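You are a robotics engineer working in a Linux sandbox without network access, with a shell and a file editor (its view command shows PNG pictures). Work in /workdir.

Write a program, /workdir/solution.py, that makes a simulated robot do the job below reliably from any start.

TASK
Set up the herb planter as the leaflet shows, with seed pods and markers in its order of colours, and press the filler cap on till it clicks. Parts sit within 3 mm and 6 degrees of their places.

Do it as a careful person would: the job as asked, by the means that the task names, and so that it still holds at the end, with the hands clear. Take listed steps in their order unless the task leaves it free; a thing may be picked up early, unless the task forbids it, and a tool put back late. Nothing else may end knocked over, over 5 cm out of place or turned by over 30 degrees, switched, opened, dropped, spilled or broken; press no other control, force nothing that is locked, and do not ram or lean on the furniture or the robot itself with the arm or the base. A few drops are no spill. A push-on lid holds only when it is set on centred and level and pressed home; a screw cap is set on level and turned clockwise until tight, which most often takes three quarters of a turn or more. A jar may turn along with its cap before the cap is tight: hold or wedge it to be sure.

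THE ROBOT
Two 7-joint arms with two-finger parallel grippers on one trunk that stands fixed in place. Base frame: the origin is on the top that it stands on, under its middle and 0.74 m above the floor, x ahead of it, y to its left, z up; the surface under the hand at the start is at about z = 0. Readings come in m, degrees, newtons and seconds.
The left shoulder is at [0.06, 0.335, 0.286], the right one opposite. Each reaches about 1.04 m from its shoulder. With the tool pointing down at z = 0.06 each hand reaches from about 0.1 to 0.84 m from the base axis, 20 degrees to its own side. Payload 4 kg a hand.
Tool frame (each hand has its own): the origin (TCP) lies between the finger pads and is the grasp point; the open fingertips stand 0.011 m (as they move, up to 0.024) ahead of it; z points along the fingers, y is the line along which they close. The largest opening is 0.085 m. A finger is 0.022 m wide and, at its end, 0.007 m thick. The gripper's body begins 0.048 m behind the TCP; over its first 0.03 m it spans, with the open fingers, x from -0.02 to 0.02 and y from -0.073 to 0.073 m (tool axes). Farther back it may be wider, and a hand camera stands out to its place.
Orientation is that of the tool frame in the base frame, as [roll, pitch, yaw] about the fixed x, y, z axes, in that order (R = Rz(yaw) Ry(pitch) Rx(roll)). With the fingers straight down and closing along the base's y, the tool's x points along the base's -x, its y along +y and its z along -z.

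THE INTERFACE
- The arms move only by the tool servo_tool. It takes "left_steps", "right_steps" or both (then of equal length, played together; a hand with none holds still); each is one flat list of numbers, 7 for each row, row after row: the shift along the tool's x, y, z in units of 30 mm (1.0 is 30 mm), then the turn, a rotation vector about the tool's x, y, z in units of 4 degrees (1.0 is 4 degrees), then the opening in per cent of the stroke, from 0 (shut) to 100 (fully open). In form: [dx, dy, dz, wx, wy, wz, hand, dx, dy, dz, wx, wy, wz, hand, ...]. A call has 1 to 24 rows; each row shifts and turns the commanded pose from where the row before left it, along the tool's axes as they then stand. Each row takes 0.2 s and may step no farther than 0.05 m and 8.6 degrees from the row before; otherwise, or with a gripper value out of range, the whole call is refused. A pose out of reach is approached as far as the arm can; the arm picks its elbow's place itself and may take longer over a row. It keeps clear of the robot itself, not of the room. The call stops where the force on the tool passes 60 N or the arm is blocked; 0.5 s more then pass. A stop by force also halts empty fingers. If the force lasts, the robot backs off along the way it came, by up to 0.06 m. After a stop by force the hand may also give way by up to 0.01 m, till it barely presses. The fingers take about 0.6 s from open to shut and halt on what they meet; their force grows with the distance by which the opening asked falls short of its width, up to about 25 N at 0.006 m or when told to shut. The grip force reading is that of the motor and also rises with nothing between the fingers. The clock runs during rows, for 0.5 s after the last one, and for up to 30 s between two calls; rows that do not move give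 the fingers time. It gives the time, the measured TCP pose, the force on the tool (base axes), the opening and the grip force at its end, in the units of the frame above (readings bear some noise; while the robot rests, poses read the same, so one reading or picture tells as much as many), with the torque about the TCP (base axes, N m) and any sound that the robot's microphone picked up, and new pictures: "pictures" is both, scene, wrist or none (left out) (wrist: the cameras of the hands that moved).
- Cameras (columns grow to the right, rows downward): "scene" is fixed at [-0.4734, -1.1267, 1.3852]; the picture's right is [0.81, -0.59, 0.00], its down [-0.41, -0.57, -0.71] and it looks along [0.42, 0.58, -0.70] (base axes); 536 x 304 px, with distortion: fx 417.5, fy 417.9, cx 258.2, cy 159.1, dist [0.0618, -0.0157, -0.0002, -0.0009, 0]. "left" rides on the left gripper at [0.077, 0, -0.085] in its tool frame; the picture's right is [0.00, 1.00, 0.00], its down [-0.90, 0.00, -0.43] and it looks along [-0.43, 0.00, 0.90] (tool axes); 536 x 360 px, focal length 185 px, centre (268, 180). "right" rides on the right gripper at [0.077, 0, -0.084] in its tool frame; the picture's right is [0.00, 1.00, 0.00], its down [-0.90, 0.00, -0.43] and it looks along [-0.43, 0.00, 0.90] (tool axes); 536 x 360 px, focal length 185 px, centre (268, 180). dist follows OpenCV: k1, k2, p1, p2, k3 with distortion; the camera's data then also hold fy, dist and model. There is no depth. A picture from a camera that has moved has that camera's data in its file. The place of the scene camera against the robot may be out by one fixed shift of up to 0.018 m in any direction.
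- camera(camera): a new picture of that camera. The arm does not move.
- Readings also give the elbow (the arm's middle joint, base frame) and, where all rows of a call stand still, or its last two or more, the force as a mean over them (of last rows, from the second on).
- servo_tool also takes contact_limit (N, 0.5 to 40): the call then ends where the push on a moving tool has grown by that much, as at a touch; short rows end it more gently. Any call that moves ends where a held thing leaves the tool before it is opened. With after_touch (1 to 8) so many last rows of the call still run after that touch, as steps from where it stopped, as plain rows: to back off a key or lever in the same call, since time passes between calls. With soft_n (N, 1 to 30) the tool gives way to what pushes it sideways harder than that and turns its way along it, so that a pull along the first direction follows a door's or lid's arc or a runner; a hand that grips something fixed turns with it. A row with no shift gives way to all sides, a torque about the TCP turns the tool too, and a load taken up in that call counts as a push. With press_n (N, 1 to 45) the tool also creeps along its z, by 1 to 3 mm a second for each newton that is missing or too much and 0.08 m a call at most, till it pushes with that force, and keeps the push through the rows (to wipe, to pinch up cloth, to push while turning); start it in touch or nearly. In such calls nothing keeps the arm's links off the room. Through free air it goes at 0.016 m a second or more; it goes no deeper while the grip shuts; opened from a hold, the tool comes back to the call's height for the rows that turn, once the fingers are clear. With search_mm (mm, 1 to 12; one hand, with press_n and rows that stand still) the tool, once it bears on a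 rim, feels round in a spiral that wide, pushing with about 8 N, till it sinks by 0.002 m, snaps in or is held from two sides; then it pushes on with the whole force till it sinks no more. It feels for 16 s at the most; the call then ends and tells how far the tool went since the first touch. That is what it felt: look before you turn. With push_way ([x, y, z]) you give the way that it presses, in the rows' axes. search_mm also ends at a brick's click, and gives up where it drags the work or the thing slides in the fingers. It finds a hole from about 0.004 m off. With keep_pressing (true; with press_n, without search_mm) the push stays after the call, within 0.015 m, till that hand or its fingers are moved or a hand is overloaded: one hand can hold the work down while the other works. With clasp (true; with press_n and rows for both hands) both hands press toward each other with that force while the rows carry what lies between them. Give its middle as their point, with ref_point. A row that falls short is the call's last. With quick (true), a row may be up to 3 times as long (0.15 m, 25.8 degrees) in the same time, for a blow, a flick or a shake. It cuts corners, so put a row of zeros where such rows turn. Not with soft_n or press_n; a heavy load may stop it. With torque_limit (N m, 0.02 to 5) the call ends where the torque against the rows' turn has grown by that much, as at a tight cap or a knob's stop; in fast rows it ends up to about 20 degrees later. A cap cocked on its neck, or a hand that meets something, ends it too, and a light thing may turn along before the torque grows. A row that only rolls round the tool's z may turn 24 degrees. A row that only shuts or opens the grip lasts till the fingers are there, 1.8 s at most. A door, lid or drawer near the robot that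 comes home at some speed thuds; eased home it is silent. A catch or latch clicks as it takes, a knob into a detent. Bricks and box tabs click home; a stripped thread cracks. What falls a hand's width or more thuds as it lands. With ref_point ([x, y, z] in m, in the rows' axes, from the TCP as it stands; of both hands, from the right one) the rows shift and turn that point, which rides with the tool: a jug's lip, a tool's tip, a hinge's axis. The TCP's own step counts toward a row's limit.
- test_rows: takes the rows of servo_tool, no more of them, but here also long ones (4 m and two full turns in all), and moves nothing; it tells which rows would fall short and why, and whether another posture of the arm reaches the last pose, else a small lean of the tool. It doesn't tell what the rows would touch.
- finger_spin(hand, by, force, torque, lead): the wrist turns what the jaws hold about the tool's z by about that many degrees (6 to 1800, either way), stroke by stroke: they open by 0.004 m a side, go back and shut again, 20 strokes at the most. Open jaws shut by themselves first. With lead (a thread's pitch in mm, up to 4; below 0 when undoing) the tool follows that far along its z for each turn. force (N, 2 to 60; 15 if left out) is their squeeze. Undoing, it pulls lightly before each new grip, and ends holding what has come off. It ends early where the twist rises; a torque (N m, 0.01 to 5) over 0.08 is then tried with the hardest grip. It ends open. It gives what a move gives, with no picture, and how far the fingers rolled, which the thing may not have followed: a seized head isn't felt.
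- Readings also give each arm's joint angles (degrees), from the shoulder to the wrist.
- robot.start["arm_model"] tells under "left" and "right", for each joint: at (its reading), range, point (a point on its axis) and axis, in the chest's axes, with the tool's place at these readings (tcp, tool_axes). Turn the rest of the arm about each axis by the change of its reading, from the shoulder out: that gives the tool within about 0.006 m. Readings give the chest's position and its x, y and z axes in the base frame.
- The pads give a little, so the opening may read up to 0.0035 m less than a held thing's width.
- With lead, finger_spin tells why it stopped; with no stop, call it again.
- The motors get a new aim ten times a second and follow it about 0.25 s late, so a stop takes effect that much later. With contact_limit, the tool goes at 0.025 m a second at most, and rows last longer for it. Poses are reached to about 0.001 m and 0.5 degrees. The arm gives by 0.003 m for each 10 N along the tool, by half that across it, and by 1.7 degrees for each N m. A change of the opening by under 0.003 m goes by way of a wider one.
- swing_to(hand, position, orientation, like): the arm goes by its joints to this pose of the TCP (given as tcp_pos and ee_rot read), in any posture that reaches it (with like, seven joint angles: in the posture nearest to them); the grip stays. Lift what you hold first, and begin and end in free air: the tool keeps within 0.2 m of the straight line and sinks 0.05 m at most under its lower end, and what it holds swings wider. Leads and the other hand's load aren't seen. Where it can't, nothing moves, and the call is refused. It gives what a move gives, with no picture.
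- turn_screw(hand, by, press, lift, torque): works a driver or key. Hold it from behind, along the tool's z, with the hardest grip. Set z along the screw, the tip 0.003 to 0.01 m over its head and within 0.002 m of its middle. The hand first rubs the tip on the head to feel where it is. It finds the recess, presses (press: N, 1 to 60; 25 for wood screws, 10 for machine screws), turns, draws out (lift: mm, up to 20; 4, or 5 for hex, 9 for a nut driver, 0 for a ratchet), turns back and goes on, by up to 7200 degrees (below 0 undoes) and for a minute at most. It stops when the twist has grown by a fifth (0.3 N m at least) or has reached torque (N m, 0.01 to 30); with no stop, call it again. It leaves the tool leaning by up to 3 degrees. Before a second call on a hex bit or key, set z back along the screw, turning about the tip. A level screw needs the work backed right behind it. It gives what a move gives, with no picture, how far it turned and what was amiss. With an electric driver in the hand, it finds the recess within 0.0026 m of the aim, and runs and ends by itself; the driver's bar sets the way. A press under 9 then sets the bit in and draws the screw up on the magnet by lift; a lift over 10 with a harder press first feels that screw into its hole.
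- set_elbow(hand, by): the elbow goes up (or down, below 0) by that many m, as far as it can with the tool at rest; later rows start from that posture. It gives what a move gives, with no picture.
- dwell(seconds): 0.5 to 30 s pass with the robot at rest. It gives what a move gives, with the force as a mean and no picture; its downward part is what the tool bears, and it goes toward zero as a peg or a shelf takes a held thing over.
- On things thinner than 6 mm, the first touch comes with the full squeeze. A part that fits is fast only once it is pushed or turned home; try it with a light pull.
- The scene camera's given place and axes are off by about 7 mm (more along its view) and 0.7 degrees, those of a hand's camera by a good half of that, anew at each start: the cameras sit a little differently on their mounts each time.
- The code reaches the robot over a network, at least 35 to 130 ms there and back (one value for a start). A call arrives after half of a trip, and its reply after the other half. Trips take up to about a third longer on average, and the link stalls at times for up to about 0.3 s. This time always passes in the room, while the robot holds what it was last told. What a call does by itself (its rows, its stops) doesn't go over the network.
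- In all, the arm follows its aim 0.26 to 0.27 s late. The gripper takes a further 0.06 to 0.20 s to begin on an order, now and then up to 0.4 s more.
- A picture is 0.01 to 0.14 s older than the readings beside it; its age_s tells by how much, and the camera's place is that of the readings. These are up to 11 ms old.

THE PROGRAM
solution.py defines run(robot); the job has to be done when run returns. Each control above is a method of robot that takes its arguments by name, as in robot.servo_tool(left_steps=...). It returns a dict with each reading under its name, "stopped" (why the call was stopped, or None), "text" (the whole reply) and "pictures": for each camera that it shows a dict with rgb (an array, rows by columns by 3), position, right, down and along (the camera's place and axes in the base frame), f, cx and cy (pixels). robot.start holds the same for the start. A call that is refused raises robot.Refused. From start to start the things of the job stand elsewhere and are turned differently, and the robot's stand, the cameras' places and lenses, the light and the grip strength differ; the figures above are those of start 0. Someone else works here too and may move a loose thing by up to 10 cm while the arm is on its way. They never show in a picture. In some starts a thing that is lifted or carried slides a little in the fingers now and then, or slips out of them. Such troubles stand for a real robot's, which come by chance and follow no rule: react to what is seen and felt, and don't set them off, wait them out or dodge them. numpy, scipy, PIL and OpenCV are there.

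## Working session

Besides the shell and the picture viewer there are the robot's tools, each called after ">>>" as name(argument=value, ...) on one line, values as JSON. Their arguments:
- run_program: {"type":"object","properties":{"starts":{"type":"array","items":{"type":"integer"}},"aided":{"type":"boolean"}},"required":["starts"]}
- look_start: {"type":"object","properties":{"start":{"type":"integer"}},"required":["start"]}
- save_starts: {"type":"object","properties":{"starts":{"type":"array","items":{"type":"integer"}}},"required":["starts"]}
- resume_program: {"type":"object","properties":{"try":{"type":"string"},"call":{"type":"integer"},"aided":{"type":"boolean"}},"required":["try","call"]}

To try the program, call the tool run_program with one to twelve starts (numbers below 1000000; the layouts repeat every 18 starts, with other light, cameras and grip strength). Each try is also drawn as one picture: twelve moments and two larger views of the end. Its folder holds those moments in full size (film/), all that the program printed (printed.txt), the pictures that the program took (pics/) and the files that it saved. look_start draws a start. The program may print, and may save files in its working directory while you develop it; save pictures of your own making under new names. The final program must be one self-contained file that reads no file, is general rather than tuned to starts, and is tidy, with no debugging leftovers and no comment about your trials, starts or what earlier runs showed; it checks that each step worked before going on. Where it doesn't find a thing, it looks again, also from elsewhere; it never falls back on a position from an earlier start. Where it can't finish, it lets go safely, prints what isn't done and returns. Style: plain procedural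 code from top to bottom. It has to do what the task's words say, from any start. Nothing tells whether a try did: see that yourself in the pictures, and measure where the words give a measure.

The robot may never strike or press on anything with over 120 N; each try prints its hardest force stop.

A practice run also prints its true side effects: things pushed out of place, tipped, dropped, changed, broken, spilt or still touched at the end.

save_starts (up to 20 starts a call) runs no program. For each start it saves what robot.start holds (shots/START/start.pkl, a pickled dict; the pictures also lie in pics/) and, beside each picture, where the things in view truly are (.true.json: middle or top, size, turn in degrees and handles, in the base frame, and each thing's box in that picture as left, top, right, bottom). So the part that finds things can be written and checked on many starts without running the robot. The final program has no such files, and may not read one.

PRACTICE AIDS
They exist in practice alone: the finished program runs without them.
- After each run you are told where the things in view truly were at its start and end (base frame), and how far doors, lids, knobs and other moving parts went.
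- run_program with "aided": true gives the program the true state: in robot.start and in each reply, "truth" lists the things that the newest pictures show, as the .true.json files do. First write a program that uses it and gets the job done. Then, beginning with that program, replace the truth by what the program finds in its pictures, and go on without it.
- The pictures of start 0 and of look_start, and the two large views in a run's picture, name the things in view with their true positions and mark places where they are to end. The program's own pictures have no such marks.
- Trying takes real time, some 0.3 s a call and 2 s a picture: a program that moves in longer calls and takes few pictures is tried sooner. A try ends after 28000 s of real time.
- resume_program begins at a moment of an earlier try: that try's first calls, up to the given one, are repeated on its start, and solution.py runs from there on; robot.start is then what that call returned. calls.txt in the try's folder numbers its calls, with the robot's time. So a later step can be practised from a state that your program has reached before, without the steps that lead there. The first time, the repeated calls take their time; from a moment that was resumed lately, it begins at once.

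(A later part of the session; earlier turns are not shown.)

View /workdir/tmp/a.png

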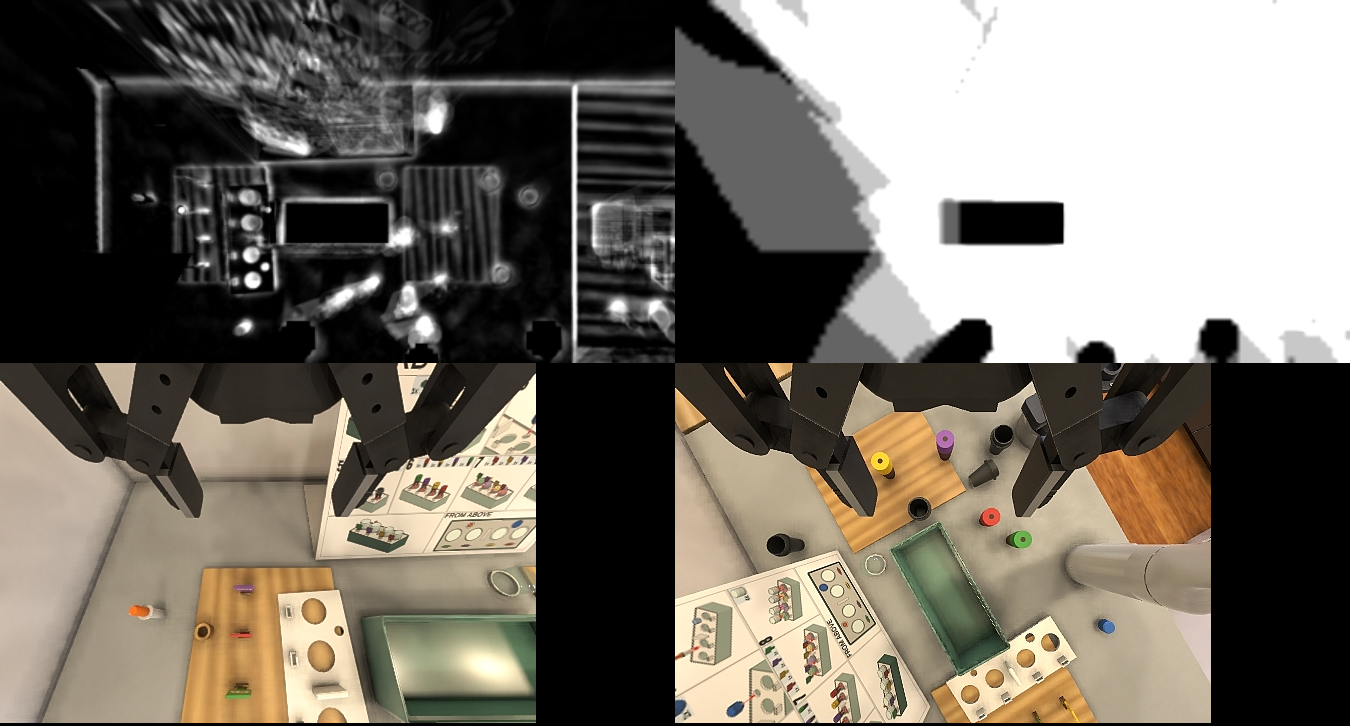

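```bash
cd /workdir && ls && wc -l src/* && cat build.py && cat src/a_geometry.py src/dev.py src/b_parts.py
```

```text
ba0.py
ba1.py
ba2.py
build.py
crops.py
dv.py
lg.sh
lib0.py
lib1.py
mont.py
pics
runs
shots
sim0.py
solution.py
src
start0
sv.py
t1.py
t10.py
t2.py
t3.py
t4.py
t5.py
t6.py
t7.py
t8.py
t9.py
tmp
v0.py
x1.py
   78 src/a_geometry.py
   92 src/b_parts.py
  304 src/c_arm.py
  201 src/d_vision.py
   24 src/dev.py
  204 src/e_finding.py
   95 src/f_room.py
  177 src/g_looking.py
  112 src/h_planning.py
  145 src/i_handling.py
   90 src/k_job.py
   83 src/m0.py
   50 src/t_phys.py
   24 src/t_survey.py
 1679 total
import glob,sys
files=sorted(glob.glob('/workdir/src/[a-k]_*.py'));final=len(sys.argv)>1 and sys.argv[1]=='final'
if not final:files.insert(1,'/workdir/src/dev.py')
src=''.join(open(f).read().rstrip('\n')+'\n\n\n' for f in files).rstrip('\n')+'\n'
if final:src=''.join(l for l in src.splitlines(True) if not l.rstrip().endswith('# DEV'))
elif len(sys.argv)>1:src+='\n\n'+open(sys.argv[1]).read()
compile(src,'solution.py','exec');open('/workdir/solution.py','w').write(src);print(len(src.splitlines()),'lines')
"""Sets up the herb planter: deck, filler cap, float gauge, cups, seed pods, markers, domes."""
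import itertools

import cv2
import numpy as np
from scipy import ndimage
from scipy.optimize import least_squares, minimize
from scipy.spatial.transform import Rotation

UP = np.array([0.0, 0.0, 1.0])
HANDS = ('left', 'right')
OPEN = 0.085


# ---------------------------------------------------------------- geometry

def unit(v):
    return v / np.maximum(np.linalg.norm(v, axis=-1, keepdims=True), 1e-9)


def dot(a, b):
    return (a * b).sum(-1)


def angle(a, b):
    return np.degrees(np.arccos(np.clip(dot(unit(a), unit(b)), -1, 1)))


def turn(axis, degrees):
    """Rotation matrix (or a stack of them) about an axis."""
    vector = np.asarray(degrees, float)[..., None] * np.asarray(axis, float)
    return Rotation.from_rotvec(vector.reshape(-1, 3), degrees=True).as_matrix().reshape(vector.shape + (3,))


def pointing_down(yaw, lean=0.0):
    """Tool axes with the fingers down; a lean swings them away from the camera's side."""
    return turn(UP, yaw) @ np.diag([-1.0, 1.0, -1.0]) @ turn([0, 1, 0], -np.asarray(lean))


def piece(z0, z1, r0=0.0, r1=None, half=(0, 0), at=(0, 0), tone=None):
    """A convex piece, given in mm: a rectangle widened by radius r0 at height z0 and by r1 at z1."""
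    r1 = r0 if r1 is None else r1
    a = (np.arange(32) + 0.5) * np.pi / 16
    out = np.c_[np.cos(a), np.sin(a)]
    rings = [np.c_[at + np.sign(out) * half + r * out * 1.003, np.full(32, z)] for z, r in ((z0, r0), (z1, r1))]
    return dict(rings=np.array(rings) / 1000, centre=np.r_[at, (z0 + z1) / 2] / 1000,
                half=np.r_[half, (z1 - z0) / 2] / 1000, radius=max(r0, r1) / 1000, tone=tone)


def rod(a, b, radius):
    """A solid (centre, axes, half sizes, radius) round the line from a to b."""
    z = unit(b - a)
    x = unit(np.cross(z, [0.6, 0.8, 0.0]))
    return (a + b) / 2, np.c_[x, np.cross(z, x), z], np.array([0, 0, np.linalg.norm(b - a) / 2]), radius


def half_space(point, inward):
    """A solid that fills all behind a plane."""
    return rod(np.asarray(point, float), point - 2.0 * np.asarray(inward), 3.0)


def distance(solids, points, far=0.1):
    """Distance from each point to the nearest solid, below zero inside; at most `far`."""
    flat = points.reshape(-1, 3).astype(np.float32)
    best = np.full(len(flat), far, np.float32)
    low, high = flat.min(0, initial=9) - far, flat.max(0, initial=-9) + far
    for centre, axes, half, radius in solids:
        if (np.maximum(low - centre, centre - high) > abs(axes) @ (half + [radius, radius, 0])).any():
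            continue
        q = np.abs(flat @ np.float32(axes) - np.float32(centre @ axes)) - np.float32(half)
        near = np.flatnonzero((q[:, 0] < radius + far) & (q[:, 1] < radius + far) & (q[:, 2] < far))
        x, y, z = q[near].T
        side = np.hypot(np.maximum(x, 0), np.maximum(y, 0)) + np.minimum(np.maximum(x, y), 0) - radius
        away = np.hypot(np.maximum(side, 0), np.maximum(z, 0)) + np.minimum(np.maximum(side, z), 0)
        best[near] = np.minimum(best[near], away)
    return best.reshape(points.shape[:-1])


import pickle, time  # DEV
TRUTH={}  # DEV
def log(*a):  # DEV
    print(*[np.round(x,4) if isinstance(x,(np.ndarray,float,np.floating)) else x for x in a])  # DEV
def trace(w,h,poses,options):  # DEV
    r=w['read'];p1,R1=pose(w,h);p,R=poses[-1];w['calls']=w.get('calls',0)+1  # DEV
    print('   .',h[0],r['t'],'n',len(poses),'p',np.round(p1,3),'err',np.round((p1-p)*1000,1),np.round(np.degrees(Rotation.from_matrix(R.T@R1).magnitude()),1),'sw %.0f roll %.0f'%(swivel(w,h),posture(w,h,p1,R1)['roll']),'q7',r[h+'_joint angles'][6],'F',r[h+'_force'],'w',r[h+'_gripper_width'],{k:v for k,v in options.items() if k!='pictures'} or '',(r['stopped'] or '')[:110],{k:v for k,v in r.items() if not k.startswith(('left','right','chest','stopped')) and k not in('text','t','pictures','truth')} or '')  # DEV
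def dump(w,h,reply):  # DEV
    w['n']=w.get('n',0)+1;w['truth']=reply.get('truth') or []  # DEV
    for t in w['truth']:TRUTH[t['name'],tuple(t['centre'])]=t  # DEV
    print('   pic',w['n'])  # DEV
    st={k:w.get(k) for k in('mount','things','room','table','sheet','leaflet','park','held','order','failed','gap')}  # DEV
    pickle.dump({'hand':h,'rgb':reply['pictures'][h]['rgb'],'pic':{k:v for k,v in reply['pictures'][h].items() if k!='rgb'},'r':{k:v for k,v in reply.items() if k not in('pictures','text')},'state':st},open('v%03d.pkl'%w['n'],'wb'))  # DEV
def audit(w,things=None):  # DEV
    out=[]  # DEV
    for t in things or w['things']:  # DEV
        key=dict(deck='deck',cup='pod cup',dome='dome',cap='filler',gauge='float gauge',pod='seed pod',marker='marker',tank='xx')[t['kind']];herb=dict(green='basil',purple='chive',yellow='dill',red='thyme').get(t['colour'],'')  # DEV
        c=[x for x in(w.get('truth',[]) if things else TRUTH.values()) if key in x['name'] and herb in x['name']]  # DEV
        if c:x=min(c,key=lambda x:np.linalg.norm(x['centre']-middle(t)));out.append('%s %s tilt %.0f/%.0f'%(name(t),np.round((middle(t)-x['centre'])*1000,1),tilt(t),x['tilt']))  # DEV
    if out or not things:print('  AUDIT','; '.join(out),'' if things else missing(w))  # DEV
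def finish(w):  # DEV
    print('END t',w['read']['t'],'calls',w.get('calls'),'pics',w.get('n'));print(' '*2500)  # DEV


# ---------------------------------------------------------------- the parts

COLOURS = ('green', 'purple', 'yellow', 'red')
TINTS = ((-0.4, 0.8, -0.4), (0.1, -0.75, 0.65), (0.5, 0.3, -0.8), (0.8, -0.4, -0.4))
COLUMNS = (-108, -42, 42, 108)
DECK_TOP, LEDGE = 4.4, 60.4

# Each part is a few convex pieces round its z axis, from its foot up; 'own' is a pod's or marker's colour.
SHAPES = {
    'tank': [piece(0, 66.1, 3.6, 5.3, half=(140, 54.5), tone='tank')],
    'deck': [piece(DECK_TOP - 0.1, DECK_TOP, half=(140, 55), tone='white'), piece(DECK_TOP, 33, half=(4, 20))]
    + [piece(DECK_TOP, 16, half=(10, 5), at=(x, -39)) for x in COLUMNS],
    'cap': [piece(6, 18.6, 13.5, tone='blue'), piece(18.6, 20.5, 13.5, 12.1, tone='blue'), piece(0, 6, 9.5, tone='blue')],
    'gauge': [piece(53, 77.5, 6.6, tone='orange'), piece(77.5, 80.5, 6.6, 5, tone='orange'),
              piece(50, 53, 11, tone='white'), piece(0, 50, 6.8, 7, tone='white')],
    'cup': [piece(0, 46.3, 14, 20.2, tone='black'), piece(46.3, 49.4, 24.3, tone='black'),
            piece(49.4, 59.4, 19.7, tone='black')],
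    'pod': [piece(44.5, 68, 17.7, tone='own'), piece(0, 44.5, 11.8, 17.6, tone='brown')],
    'marker': [piece(18.6, 42.2, half=(15.7, 1.9), tone='own'), piece(0, 18.6, half=(7, 2))],
    'dome': [piece(0, 6.3, 24, tone='white'), piece(6.3, 35.5, 24, 22.8, tone='clear'),
             piece(35.5, 39, 22.8, 17, tone='clear')],
}
ROUND = ('cap', 'gauge', 'cup', 'pod', 'dome')
# Round holes through the first piece: x, y and radius.
HOLES = {'deck': [(x, 4, 21.2) for x in COLUMNS] + [(-75, 40, 7.55), (75, 38, 10.5)], 'dome': [(0, 0, 21.5)]}
# The tilt at which a part comes to lie when it has fallen over.
LYING = dict(cap=90, gauge=85.5, cup=78, pod=83, marker=90, dome=90)
# Heights that loose parts stand on: the table and the boards on it.
FLOORS = (0.0, 0.008)
# Nothing on the table is this high; the hands and what they hold travel above it.
CRUISE = 0.115
# In mm: the width that the fingers hold, and how far above the foot they have to stay.
GRIPS = dict(deck=(8, 11), cap=(27.5, 8.7), gauge=(13.5, 58), cup=(40, 50.6), pod=(35, 58.5), marker=(4, 29), dome=(47.5, 21))
# In mm: where the foot ends in the deck's frame (x is None where the column gives it), and how deep the part goes in.
SEATS = dict(deck=(0, 0, LEDGE, 6), cap=(75, 38, -1.6, 6), gauge=(-75, 40, -45.6, 50), cup=(None, 4, -41.9, 46),
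             pod=(None, 4, -39, 57), marker=(None, -39, 4.6, 12), dome=(None, 4, 7.5, 22))


def new_thing(kind, p, R, colour=None):
    return dict(kind=kind, colour=colour, p=np.array(p, float), R=np.array(R, float))


def name(thing):
    return f"{thing['colour']} {thing['kind']}" if thing['colour'] else thing['kind']


def tone_of(thing, part):
    return thing['colour'] if part['tone'] == 'own' else part['tone']


def corners(kind):
    return np.concatenate([part['rings'].reshape(-1, 3) for part in SHAPES[kind]])


def to_world(thing, points):
    return thing['p'] + np.asarray(points) @ thing['R'].T


def middle(thing):
    return to_world(thing, UP * corners(thing['kind'])[:, 2].max() / 2)


def tilt(thing):
    return float(angle(thing['R'][:, 2], UP))


def solids_of(thing):
    return [(to_world(thing, part['centre']), thing['R'], part['half'], part['radius'])
            for part in SHAPES[thing['kind']]]


def known(w, kind):
    return next((thing for thing in w['things'] if thing['kind'] == kind), None)


def forget(w, thing):
    w['things'] = [each for each in w['things'] if each is not thing]


def points_in_hand(kind, hold):
    """Points on a part in the tool frame, for a hold: the part's foot and axes in that frame."""
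    points = corners(kind)[::3]
    if kind == 'deck':
        points = np.array(list(itertools.product(np.linspace(-0.14, 0.14, 13), np.linspace(-0.055, 0.055, 5), [0])))
    return hold[0] + points @ hold[1].T


def load_points(w, hand):
    held = w['held'].get(hand)
    return points_in_hand(held['kind'], held['hold']) if held else None
```

```bash
cd /workdir && cat src/c_arm.py src/d_vision.py
```

```text
# ---------------------------------------------------------------- the arms

ELBOW_SWIVEL = {'left': -22.0, 'right': 0.0}
TRUNK = [rod(np.zeros(3), np.array([0, 0, 0.11]), 0.055),
         (np.array([-0.02, 0, 0.09]), np.eye(3), np.array([0.06, 0.02, 0.025]), 0.02),
         rod(np.array([0, 0, 0.1]), np.array([-0.2, 0, 0.6]), 0.025)]


def begin(robot):
    """The program's state: latest readings, arm models and all that is known about the table."""
    w = dict(robot=robot, read=robot.start, arm={}, gap={}, mount={}, views=[], things=[], room=[], held={},
             park={}, failed=[], heard='')
    for hand in HANDS:
        model, chest = robot.start['arm_model'][hand], robot.start['chest position']
        points, tcp = np.add(model['point'], chest), np.add(model['tcp'], chest)
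        w['arm'][hand] = dict(
            joints=np.array(model['at']), points=points, axes=unit(np.array(model['axis'])), tcp=tcp,
            tool=np.array(model['tool_axes']).T, shoulder=np.r_[points[0, :2], points[1, 2]],
            upper=np.linalg.norm(points[3] - points[1]), fore=np.linalg.norm(points[5] - points[3]),
            wrist=np.linalg.norm(tcp - points[5]))
        w['gap'][hand] = OPEN
        w['mount'][hand] = np.zeros(6)
    return w


def other(hand):
    return HANDS[hand == 'left']


def pose(w, hand):
    axes = Rotation.from_euler('xyz', w['read'][hand + '_ee_rot'], degrees=True).as_matrix()
    return np.array(w['read'][hand + '_tcp_pos'], float), axes


def width(w, hand):
    return w['read'][hand + '_gripper_width']


def fingertip(gap):
    """How far the fingertips stand ahead of the TCP at this opening."""
    return 0.011 + 0.05715 * (np.sqrt(1 - ((gap / 2 - 0.0057) / 0.05715) ** 2) - np.cos(0.7))


def finger_sections(gap):
    """Cross-sections of one finger and its links: z, inner y, outer y, half width in x."""
    g, z = gap / 2, fingertip(gap)
    return np.array([[z, g, g + 0.007, 0.011], [z - 0.007, g, g + 0.0135, 0.011], [z - 0.037, g, g + 0.0135, 0.011],
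                     [z - 0.043, g, g + 0.031, 0.014], [-0.072, 0.008, 0.057 + 0.4 * g, 0.02],
                     [-0.1, 0.0, 0.057 + 0.4 * g, 0.02]])


def hand_points(gap):
    """Points on the gripper and its camera in the tool frame, and the room to leave round each."""
    sections = finger_sections(gap)
    points = []
    for behind in (0, 3.5, 7, 13, 20, 28, 37, 43, 52, 64, 78, 94, 110):
        z = sections[0, 0] - behind / 1000
        inner, outer, half = (np.interp(-z, -sections[:, 0], sections[:, k]) for k in (1, 2, 3))
        for side in (-1, 1):
            points += [[x * half, side * y, z] for x in (-1, 0, 1) for y in (inner, outer)]
    points += itertools.product((-0.015, 0.015), (-0.015, 0, 0.015), (-0.052,))
    points += itertools.product((0.05, 0.07, 0.09), (-0.022, 0, 0.022), (-0.08,))
    points += itertools.product((0.1,), (-0.022, 0, 0.022), (-0.105, -0.125))
    points = np.array(points)
    return points, np.interp(-points[:, 2], [0.0, 0.08], [0.0, 0.008])


def posture(w, hand, p, R):
    """Elbow, wrist and joint figures of the arm for tool poses (p, R), its elbow held as usual."""
    arm, z = w['arm'][hand], R[..., 2]
    wrist = p - arm['wrist'] * z
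    span = np.linalg.norm(wrist - arm['shoulder'], axis=-1, keepdims=True)
    along = (wrist - arm['shoulder']) / span
    up = unit(UP - along * along[..., 2:])
    left, swivel = np.cross(up, along), np.radians(ELBOW_SWIVEL[hand])
    ahead = (arm['upper'] ** 2 - arm['fore'] ** 2 + span ** 2) / (2 * span)
    aside = np.sqrt(np.maximum(arm['upper'] ** 2 - ahead ** 2, 0))
    elbow = arm['shoulder'] + ahead * along + aside * (np.cos(swivel) * up + np.sin(swivel) * left)
    fore = unit(wrist - elbow)
    out = unit(fore - z * dot(fore, z)[..., None])
    roll = np.degrees(np.arctan2(dot(np.cross(out, R[..., 0]), z), -dot(out, R[..., 0]))) % 360
    twist = angle(np.cross(out, z), np.cross(elbow - arm['shoulder'], fore))
    return dict(wrist=wrist, elbow=elbow, span=span[..., 0], along=along, up=up, left=left, out=out,
                bend=angle(fore, z), roll=roll, twist=twist)


def ease(w, hand, p, R):
    """How far poses lie within the joints' ranges, roughly in degrees; below zero they are out of reach."""
    g = posture(w, hand, p, R)
    return np.min([(g['span'] - 0.256) * 300, (0.718 - g['span']) * 300, g['bend'] - 20, 108 - g['bend'],
                   g['roll'] - 40, 346 - g['roll'], 120 - g['twist']], axis=0)


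def arm_solids(w, hand, p, R, elbow=None):
    g = posture(w, hand, p, R)
    elbow = g['elbow'] if elbow is None else np.array(elbow)
    return [rod(w['arm'][hand]['shoulder'], elbow, 0.055), rod(elbow, g['wrist'], 0.055),
            rod(g['wrist'] - 0.05 * R[:, 2], p - 0.1 * R[:, 2], 0.05),
            (p + R @ [0.04, 0, -0.05], R, np.array([0.06, 0.07, 0.075]), 0.005)]


def column(w, hand):
    shoulder = w['arm'][hand]['shoulder']
    return rod(shoulder * [1, 1, 0], shoulder + 0.05 * UP, 0.058)


def obstacles(w, hand, but=None, parked=False):
    """All that this hand has to keep clear of, with the other arm where it is, or parked."""
    far = other(hand)
    arm = (arm_solids(w, far, *w['park'][far]) if parked and w['park'] else
           arm_solids(w, far, *pose(w, far), w['read'][far + '_elbow']))
    things = [solid for thing in w['things'] if thing is not but and thing is not w['held'].get(hand)
              for solid in solids_of(thing)]
    return w['room'] + TRUNK + [column(w, far)] + arm + things


def clearance(w, hand, p, R, gap, solids, load=None):
    """Free room, up to 0.025 m, round the hand, its load (points in the tool frame) and the arm at poses (p, R)."""
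    (points, margins), own = hand_points(gap), solids + [column(w, hand)]
    tips = margins < 0.002
    groups = [(points[tips], margins[tips]), (points[~tips], margins[~tips]),
              (np.outer(np.linspace(-0.115, -0.31, 8), UP), 0.052)] + ([] if load is None else [(load, 0)])
    rooms = [(distance(own, p[:, None] + points @ R.transpose(0, 2, 1), 0.025 + np.max(margins)) - margins).min(1)
             for points, margins in groups]
    g, t = posture(w, hand, p, R), np.linspace(0, 1, 7)[1:, None, None]
    links = np.concatenate([g['elbow'] * t + w['arm'][hand]['shoulder'] * (1 - t), g['elbow'] * t + g['wrist'] * (1 - t)])
    return np.min(rooms + [distance(solids, links).min(0) - 0.07], axis=0)


def swivel(w, hand):
    """The elbow's lean from upright, in degrees; positive to the left."""
    g = posture(w, hand, *pose(w, hand))
    elbow = w['read'][hand + '_elbow'] - w['arm'][hand]['shoulder']
    return np.degrees(np.arctan2(elbow @ g['left'], elbow @ g['up']))


def forward(arm, joints):
    """Tool position, tool axes and elbow for these joint angles."""
    R, shift = np.eye(3), np.zeros(3)
    for i, (point, axis) in enumerate(zip(arm['points'], arm['axes'])):
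        if i == 3:
            elbow = R @ point + shift
        step = turn(axis, joints[i] - arm['joints'][i])
        R, shift = R @ step, shift + R @ (point - step @ point)
    return R @ arm['tcp'] + shift, R @ arm['tool'], elbow


def tend_elbow(w, hand):
    """Keeps the right elbow up and the left one leaning inward, away from the wall beside it."""
    now, (p, R) = swivel(w, hand), pose(w, hand)
    if (-48 < now < -10) if hand == 'left' else abs(now) < 28:
        return
    elbow = posture(w, hand, p, R)['elbow']
    if hand == 'right' or now < -3:
        w['read'] = w['robot'].set_elbow(hand=hand, by=float(elbow[2] - w['read'][hand + '_elbow'][2]))
    elif p[2] > 0.16:
        start = np.array(w['read'][hand + '_joint angles'])

        def miss(joints):
            p1, R1, elbow1 = forward(w['arm'][hand], joints)
            return np.r_[p1 - p, 0.2 * Rotation.from_matrix(R.T @ R1).as_rotvec(), 0.1 * (elbow1 - elbow),
                         1e-5 * (joints - start)]
        try:
            w['read'] = w['robot'].swing_to(hand=hand, position=p.tolist(), orientation=w['read'][hand + '_ee_rot'],
                                            like=least_squares(miss, start).x.tolist())
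        except w['robot'].Refused:
            pass
    log('elbow', hand, round(now), round(swivel(w, hand)))  # DEV


# ---------------------------------------------------------------- moving

def rows_for(start, poses, gap):
    (p, R), rows = start, []
    for p1, R1 in poses:
        spin = Rotation.from_matrix(R.T @ R1).as_rotvec(degrees=True)
        rows += [*(R.T @ (p1 - p) / 0.03), *(spin / 4), 100 * min(gap / OPEN, 1)]
        p, R = p1, R1
    return [float(x) for x in rows]


def play(w, hand, poses, **options):
    """One servo call through these poses, counted from the measured pose; returns its reply."""
    rows = rows_for(pose(w, hand), poses, w['gap'][hand])
    w['read'] = w['robot'].servo_tool(**{hand + '_steps': rows}, **options)
    w['heard'] += w['read'].get('heard') or ''
    trace(w, hand, poses, options)  # DEV
    return w['read']


def rest(w, hand, rows=1, **options):
    return play(w, hand, [pose(w, hand)] * rows, **options)


def grip(w, hand, gap):
    w['gap'][hand] = gap
    rest(w, hand)


def is_at(w, hand, p, R):
    p1, R1 = pose(w, hand)
    return np.linalg.norm(p1 - p) < 0.012 and Rotation.from_matrix(R.T @ R1).magnitude() < np.radians(4)


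def line(start, p, R, step=0.035, degrees=7):
    spin = Rotation.from_matrix(start[1].T @ R).as_rotvec(degrees=True)
    count = int(max(np.linalg.norm(p - start[0]) / step, np.linalg.norm(spin) / degrees)) + 1
    return [(start[0] + (p - start[0]) * t, start[1] @ turn(spin, t)) for t in np.linspace(0, 1, count + 1)[1:]]


def follow(w, hand, poses, chunk=16, **options):
    """Plays the poses in as many calls as it takes; tells whether the last one was reached."""
    poses = [each for a, b in zip(poses[:1] + poses, poses) for each in line(a, *b, 0.049, 8.4)]
    for first in range(0, len(poses), chunk):
        part = poses[first:first + chunk]
        rows = (line(pose(w, hand), *part[0], 0.049, 8.4) + part[1:])[:24]
        if play(w, hand, rows, **options)['stopped'] or not is_at(w, hand, *rows[-1]):
            return False
    return is_at(w, hand, *poses[-1])


def go(w, hand, p, R=None, step=0.035, **options):
    """A straight move."""
    start = pose(w, hand)
    return follow(w, hand, line(start, p, start[1] if R is None else R, step), 22, **options)


def settle(w, hand, p, R, within=0.0004, axes=2):
    """Works off the error that is left after a move: sideways, or along all three axes."""
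    for _ in range(5):
        now = pose(w, hand)[0]
        if np.linalg.norm((now - p)[:axes]) < within or not go(w, hand, np.r_[p[:axes], now[axes:]], R):
            return


def arc(w, hand, start, goal, inward, upward):
    """Poses that swing the wrist round the shoulder from start to goal, bowed inward and upward."""
    shoulder, ends = w['arm'][hand]['shoulder'], []
    for p, R in (start, goal):
        g = posture(w, hand, p, R)
        x, y, _ = g['wrist'] - shoulder
        bearing = np.degrees(np.arctan2(y, x))
        ends.append(np.r_[bearing, np.hypot(x, y), p[2], g['roll'], turn(UP, -bearing) @ R[:, 2]])
    if np.allclose(start[0], pose(w, hand)[0]):
        last_joint = w['read'][hand + '_joint angles'][6] * (1 if hand == 'right' else -1)
        ends[0][3] += 360 * np.round((180 + last_joint - ends[0][3]) / 360)
    t = np.linspace(0, 1, 121)[:, None]
    path, bow = ends[0] + (ends[1] - ends[0]) * t, np.minimum(1, 1.3 * np.sin(np.pi * t[:, 0]))
    around = turn(UP, path[:, 0])
    z = unit(np.einsum('nij,nj->ni', around, path[:, 4:]))
    radius = np.maximum(path[:, 1] - inward * bow, np.minimum(path[:, 1], 0.27))
    p = shoulder + around[:, :, 0] * radius[:, None] + w['arm'][hand]['wrist'] * z
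    p[:, 2] = path[:, 2] + upward * bow
    out, roll = posture(w, hand, p, np.stack([z] * 3, -1))['out'], np.radians(path[:, 3:4])
    x = np.cross(z, out) * np.sin(roll) - out * np.cos(roll)
    R = np.stack([x, np.cross(z, x), z], -1)
    turned = np.degrees(Rotation.from_matrix(R[:-1].transpose(0, 2, 1) @ R[1:]).magnitude())
    rows = np.r_[0, np.cumsum(np.maximum(np.linalg.norm(np.diff(p, axis=0), axis=1) / 0.04, turned / 6.8) + 1e-6)]
    keep = np.searchsorted(rows, np.linspace(0, rows[-1], int(rows[-1]) + 2)[1:-1])
    keep = np.unique(np.r_[keep, len(p) - 1])
    return p[keep], R[keep]


def route(w, hand, p, R):
    """The roomiest short arc from here to a pose, as a list of poses; None if each one touches something."""
    start, load = pose(w, hand), load_points(w, hand)
    solids = obstacles(w, hand) + [half_space(UP * CRUISE, UP)]
    gap = max(w['gap'][hand], width(w, hand))
    ends = np.array([start[0], p]), np.array([start[1], R])
    wanted = min(0.012, clearance(w, hand, *ends, gap, solids, load).min() - 0.001)
    least_ease = min(0, ease(w, hand, *ends).min()) - 6
    best = (-np.inf, None)
    for inward, upward in sorted(itertools.product((0, 0.07, -0.07, 0.15, 0.25), (0, 0.05, 0.11, 0.2)),
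                                 key=lambda bow: abs(bow[0]) + bow[1]):
        ps, Rs = arc(w, hand, start, (p, R), inward, upward)
        room = min(clearance(w, hand, ps, Rs, gap, solids, load).min(),
                   0.02 + 0.003 * (ease(w, hand, ps, Rs).min() - least_ease) * 3)
        if room > best[0]:
            best = (room, list(zip(ps, Rs)))
        if room >= wanted:
            break
    return best[1] if best[0] > min(0.002, wanted - 0.002) else None


def travel(w, hand, p, R):
    """Moves through free air to a pose; tells whether the hand got there."""
    for _ in range(3):
        tend_elbow(w, hand)
        poses = route(w, hand, p, R)
        if poses is None:
            log('no route', hand, p)  # DEV
            return False
        chunk = 7 if hand == 'left' else 20
        for first in range(0, len(poses), chunk):
            if not follow(w, hand, poses[first:first + chunk]):
                break
            tend_elbow(w, hand)
        if is_at(w, hand, p, R):
            return True
        if w['read']['stopped']:
            return False
    return False


# ---------------------------------------------------------------- seeing

PITCH = np.radians(25.5)
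CAMERA_AT = np.array([0.077, 0.0, -0.085])
CAMERA_AXES = np.array([[0, 1, 0], [-np.cos(PITCH), 0, -np.sin(PITCH)], [-np.sin(PITCH), 0, np.cos(PITCH)]]).T
# The way in which red, green and blue change from the surroundings into each tone.
CONTRAST = dict(green=(-0.6, 1, -0.5), purple=(0.3, -1.1, 0.8), yellow=(0.1, 0.7, -1.1), red=(1, -1.2, 0),
                blue=(-1, 0, 0.9), orange=(1, -0.6, -0.7), black=(-0.35, -0.35, -0.2), brown=(-0.3, -0.4, -0.2),
                white=(0, 0.3, 0.7), clear=(-1.5, 1, 0.5), tank=(-2.5, 2.3, 0.2))


def camera(w, view):
    """Place and axes of the camera that took a view: the tool's pose and the calibrated mount."""
    (p, R), mount = view['tool'], w['mount'][view['hand']]
    return p + R @ (CAMERA_AT + CAMERA_AXES @ mount[:3]), R @ CAMERA_AXES @ turn(np.degrees(mount[3:]), 1.0)


def project(view, cam, points):
    local = (points - cam[0]) @ cam[1]
    return local[..., :2] / np.maximum(local[..., 2:], 0.002) * view['focal'] + view['centre']


def sample(image, pixels):
    pixels = np.float32(pixels)
    return np.float32(cv2.remap(image, pixels[..., 0], pixels[..., 1], cv2.INTER_LINEAR))


def finger_mask(w, view):
    """1 where the picture is not hidden by the gripper."""
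    (p, R), cam = view['tool'], camera(w, view)
    sections = finger_sections(view['gap'])
    lumps = [[(x * half, side * y, z) for z, inner, outer, half in sections[k:k + 2] for x in (-1, 1) for y in (inner, outer)]
             for k in range(len(sections) - 1) for side in (-1, 1)]
    lumps.append(list(itertools.product((-0.015, 0.015), (-0.03, 0.03), (-0.05, -0.1))))
    hidden = np.zeros(view['rgb'].shape[:2], np.uint8)
    for lump in lumps:
        pixels = np.clip(project(view, cam, p + np.array(lump) @ R.T), -9000, 9000)
        cv2.fillConvexPoly(hidden, cv2.convexHull(np.int32(pixels)), 1)
    hidden[[0, -1]] = hidden[:, [0, -1]] = 1
    size = 3 if w['mount'][view['hand']].any() else 21
    return 1 - cv2.dilate(hidden, np.ones((size, size), np.uint8))


def white_balance(rgb):
    """Takes out the colour cast, from the commonest near-grey colour: that of table and walls."""
    pixels = rgb[::4, ::4].reshape(-1, 3)
    pixels = np.log(pixels[(pixels.min(1) > 45) & (pixels.max(1) < 245)])
    casts, cast = pixels - pixels.mean(1, keepdims=True), np.array([0.04, 0.0, -0.04])
    for radius in (0.25, 0.16, 0.12):
        near = np.linalg.norm(casts - cast, axis=1) < radius
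        if near.sum() > 200:
            cast = np.median(casts[near], axis=0)
    return np.uint8(np.minimum(rgb * np.float32(np.exp(-cast)) + 0.5, 255))


def make_view(w, hand, reply):
    picture = reply['pictures'][hand]
    rgb = white_balance(cv2.GaussianBlur(np.float32(picture['rgb']), (0, 0), 0.6))
    view = dict(hand=hand, tool=pose(w, hand), gap=width(w, hand), time=reply['t'], rgb=rgb, focal=picture['f'],
                centre=np.array([picture['cx'], picture['cy']]) - 0.5, blocks=obstacles_to_sight(w, hand))
    view['free'] = finger_mask(w, view)
    return view


def obstacles_to_sight(w, hand):
    far = other(hand)
    return TRUNK + [column(w, hand), column(w, far)] + arm_solids(w, far, *pose(w, far), w['read'][far + '_elbow'])


def look(w, hand):
    """Takes a picture with the hand at rest; those of an empty hand are kept."""
    reply = rest(w, hand, pictures='wrist')
    dump(w, hand, reply)  # DEV
    view = make_view(w, hand, reply)
    if hand not in w['held']:
        w['views'].append(view)
    return view


def in_sight(w, view, points, but=()):
    """Which points the view shows, given the gripper, the robot and the known things in between."""
    cam = camera(w, view)
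    seen = sample(view['free'], project(view, cam, points)[None])[0] > 0.99
    if seen.any():
        solids = view['blocks'] + w.get('leaflet', []) + [
            solid for thing in w['things'] if thing['kind'] != 'dome' and not any(thing is t for t in but)
            and thing.get('since', 0) <= view['time'] for solid in solids_of(thing)]
        ray = cam[0] - points[seen]
        length = np.linalg.norm(ray, axis=1)[:, None]
        reach = np.minimum(np.geomspace(0.003, 0.5, 32), length)
        seen[seen] = distance(solids, points[seen, None] + reach[..., None] * unit(ray)[:, None], 0.001).min(1) > -0.0005
    return seen


def outline(thing, view, cam):
    """Points on the edges that a thing shows to a camera, their outward normals in the picture, and their tones."""
    eye = (cam[0] - thing['p']) @ thing['R']
    parts = [part for part in SHAPES[thing['kind']] if part['tone'] or thing['kind'] == 'deck']
    hulls = []
    for part in parts:
        points = part['rings'].reshape(-1, 3)
        pixels = project(view, cam, to_world(thing, points))
        order = cv2.convexHull(np.float32(pixels), returnPoints=False).ravel()
        order = np.r_[order, order[0]]
        sides = np.diff(pixels[order], axis=0)
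        hulls.append((points[order], pixels[order[:-1]], unit(sides[:, ::-1] * [1, -1]), np.linalg.norm(sides, axis=1)))
    edges = []
    for part, (points, _, normals, lengths) in zip(parts, hulls):
        run = np.r_[0, np.cumsum(lengths)]
        count = int(np.clip(run[-1] / 2.5, 8, 130))
        at = (np.arange(count) + 0.5) / count * run[-1]
        edges.append((part, np.transpose([np.interp(at, run, points[:, k]) for k in range(3)]),
                      normals[np.searchsorted(run, at) - 1]))
    for x, y, radius in np.array(HOLES.get(thing['kind'], [])) / 1000:
        out = turn(UP, np.linspace(0, 360, int(radius * 1500) + 6, endpoint=False))[:, :, 0]
        points = [x, y, 0] + radius * out
        points[:, 2] = parts[0]['rings'][np.int32(dot(out, eye - points) * eye[2] > 0), 0, 2]
        ends = project(view, cam, to_world(thing, [points, points + 1e-4 * np.cross(UP, out)]))
        edges.append((parts[0], points, unit((ends[1] - ends[0])[:, ::-1] * [1, -1]) * np.sign(eye[2])))
    found = []
    for part, points, normals in edges:
        if part['tone'] is None:
            continue
        pixels = project(view, cam, to_world(thing, points))
        keep = np.ones(len(points), bool)
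        for rival, (_, corner, normal, _) in zip(parts, hulls):
            nearer = np.linalg.norm(rival['centre'] - eye) < np.linalg.norm(part['centre'] - eye)
            if rival is not part and (rival['tone'] in (part['tone'], None) or part['tone'] == 'clear'
                                      or nearer and rival['tone'] != 'clear'):
                keep &= ((pixels + normals) @ normal.T - dot(corner, normal)).max(1) > 0
        found.append((points[keep], normals[keep], np.tile(CONTRAST[tone_of(thing, part)], (keep.sum(), 1))))
    return [np.concatenate(each) for each in zip(*found)]


def find_edges(view, pixels, normals, contrast, reach):
    """Searches along each normal for the edge of the tone: its offset in pixels and its strength (0 to 1)."""
    steps = np.arange(-reach - 1.5, reach + 1.51, 0.5)
    along = normals[:, ::-1] * [0.8, -0.8]
    profile = sum(sample(view['rgb'], (pixels + k * along)[:, None] + steps[:, None] * normals[:, None])
                  for k in (-1, 1)) / 2
    change = profile[:, :-4] - profile[:, 4:]
    level = (profile[:, :-4] + profile[:, 4:]).mean(-1) / 2 + 30
    slope = np.maximum(dot(change, contrast[:, None]), 0)
    strength = slope / (slope + 0.1 * level)
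    steps, rows = steps[2:-2], np.arange(len(pixels))
    peak = (slope[:, 1:-1] >= slope[:, :-2]) & (slope[:, 1:-1] >= slope[:, 2:])
    best = 1 + np.argmax(peak * strength[:, 1:-1] * np.exp(-0.5 * (steps[1:-1] / reach) ** 2), axis=1)
    a, b, c = (slope[rows, best + k] for k in (-1, 0, 1))
    offset = steps[best] + 0.5 * np.clip(0.5 * (a - c) / np.minimum(a - 2 * b + c, -1e-6), -0.5, 0.5)
    return offset, strength[rows, best] * peak[rows, best - 1]


def fit(w, things, views, reaches=(4, 3, 2, 1.5), give=(10, 10, 10, 10, 10, 10), mounts=False, but=(),
        axes=np.eye(3)):
    """Moves things (and the camera mounts) till their outlines lie on the edges in the views.

    `give` is how far a thing is expected to shift (mm) and turn (degrees) along and about `axes`.
    Sets each thing's 'match', the share of its outline that was found, and 'seen', the number of points tried.
    """
    count = 6 * len(things) + 12
    prior = np.r_[np.tile(np.multiply(give, [1e-3] * 3 + [np.pi / 180] * 3), len(things)),
                  np.tile([0.004] * 3 + [0.008] * 3, 2) * (1 if mounts else 1e-5)] ** -2.0
    moved = np.r_[np.zeros(count - 12), np.concatenate([w['mount'][hand] for hand in HANDS]) * mounts]
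    models = {}
    for round_, reach in enumerate(reaches):
        normal, pull = np.diag(prior), -prior * moved
        for i, thing in enumerate(things):
            hits, centre = [], middle(thing)
            for j, view in enumerate(views):
                cam = camera(w, view)
                if round_ % 2 == 0:
                    model = outline(thing, view, cam) if ((centre - cam[0]) @ cam[1])[2] > 0.03 else None
                    seen = in_sight(w, view, to_world(thing, model[0]), [thing, *but]) if model else np.zeros(1)
                    models[i, j] = [each[seen] for each in model] if seen.sum() > 4 else None
                if models[i, j] is None:
                    continue
                points, normals, contrast = models[i, j]
                points = to_world(thing, points)
                pixels = project(view, cam, points)
                offset, strength = find_edges(view, pixels, normals, contrast, reach)
                hits.append(np.minimum(strength / 0.5, 1) * np.exp(-0.5 * (offset / 0.8) ** 2))
                depth = ((points - cam[0]) @ cam[1][:, 2])[:, None]
                slope = np.c_[normals * view['focal'], -dot(normals, pixels - view['centre'])] @ cam[1].T / depth
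                rows, k = np.zeros((len(points), count)), count - 12 + 6 * HANDS.index(view['hand'])
                rows[:, 6 * i:6 * i + 6] = np.c_[slope @ axes, np.cross(points - centre, slope) @ axes]
                rows[:, k:k + 6] = -np.c_[slope @ cam[1], np.cross(points - cam[0], slope) @ cam[1]]
                weight = strength ** 2 / (1 + (offset / (0.3 * reach)) ** 2) / 0.5
                normal += rows.T @ (rows * weight[:, None])
                pull += rows.T @ (offset * weight)
            hits = np.concatenate(hits + [[]])
            thing['match'], thing['seen'] = hits.sum() / (len(hits) + 5), len(hits)
        step = np.linalg.solve(normal, pull)
        moved += step
        for thing, change in zip(things, step.reshape(-1, 6)):
            centre, spin, axis = middle(thing), axes @ change[3:], thing['R'][:, 2]
            spin = turn(np.degrees(spin - axis * (spin @ axis) * (thing['kind'] in ROUND)), 1.0)
            thing['p'], thing['R'] = centre + axes @ change[:3] + spin @ (thing['p'] - centre), spin @ thing['R']
        if mounts:
            w['mount'].update(zip(HANDS, moved[-12:].reshape(2, 6).copy()))
```

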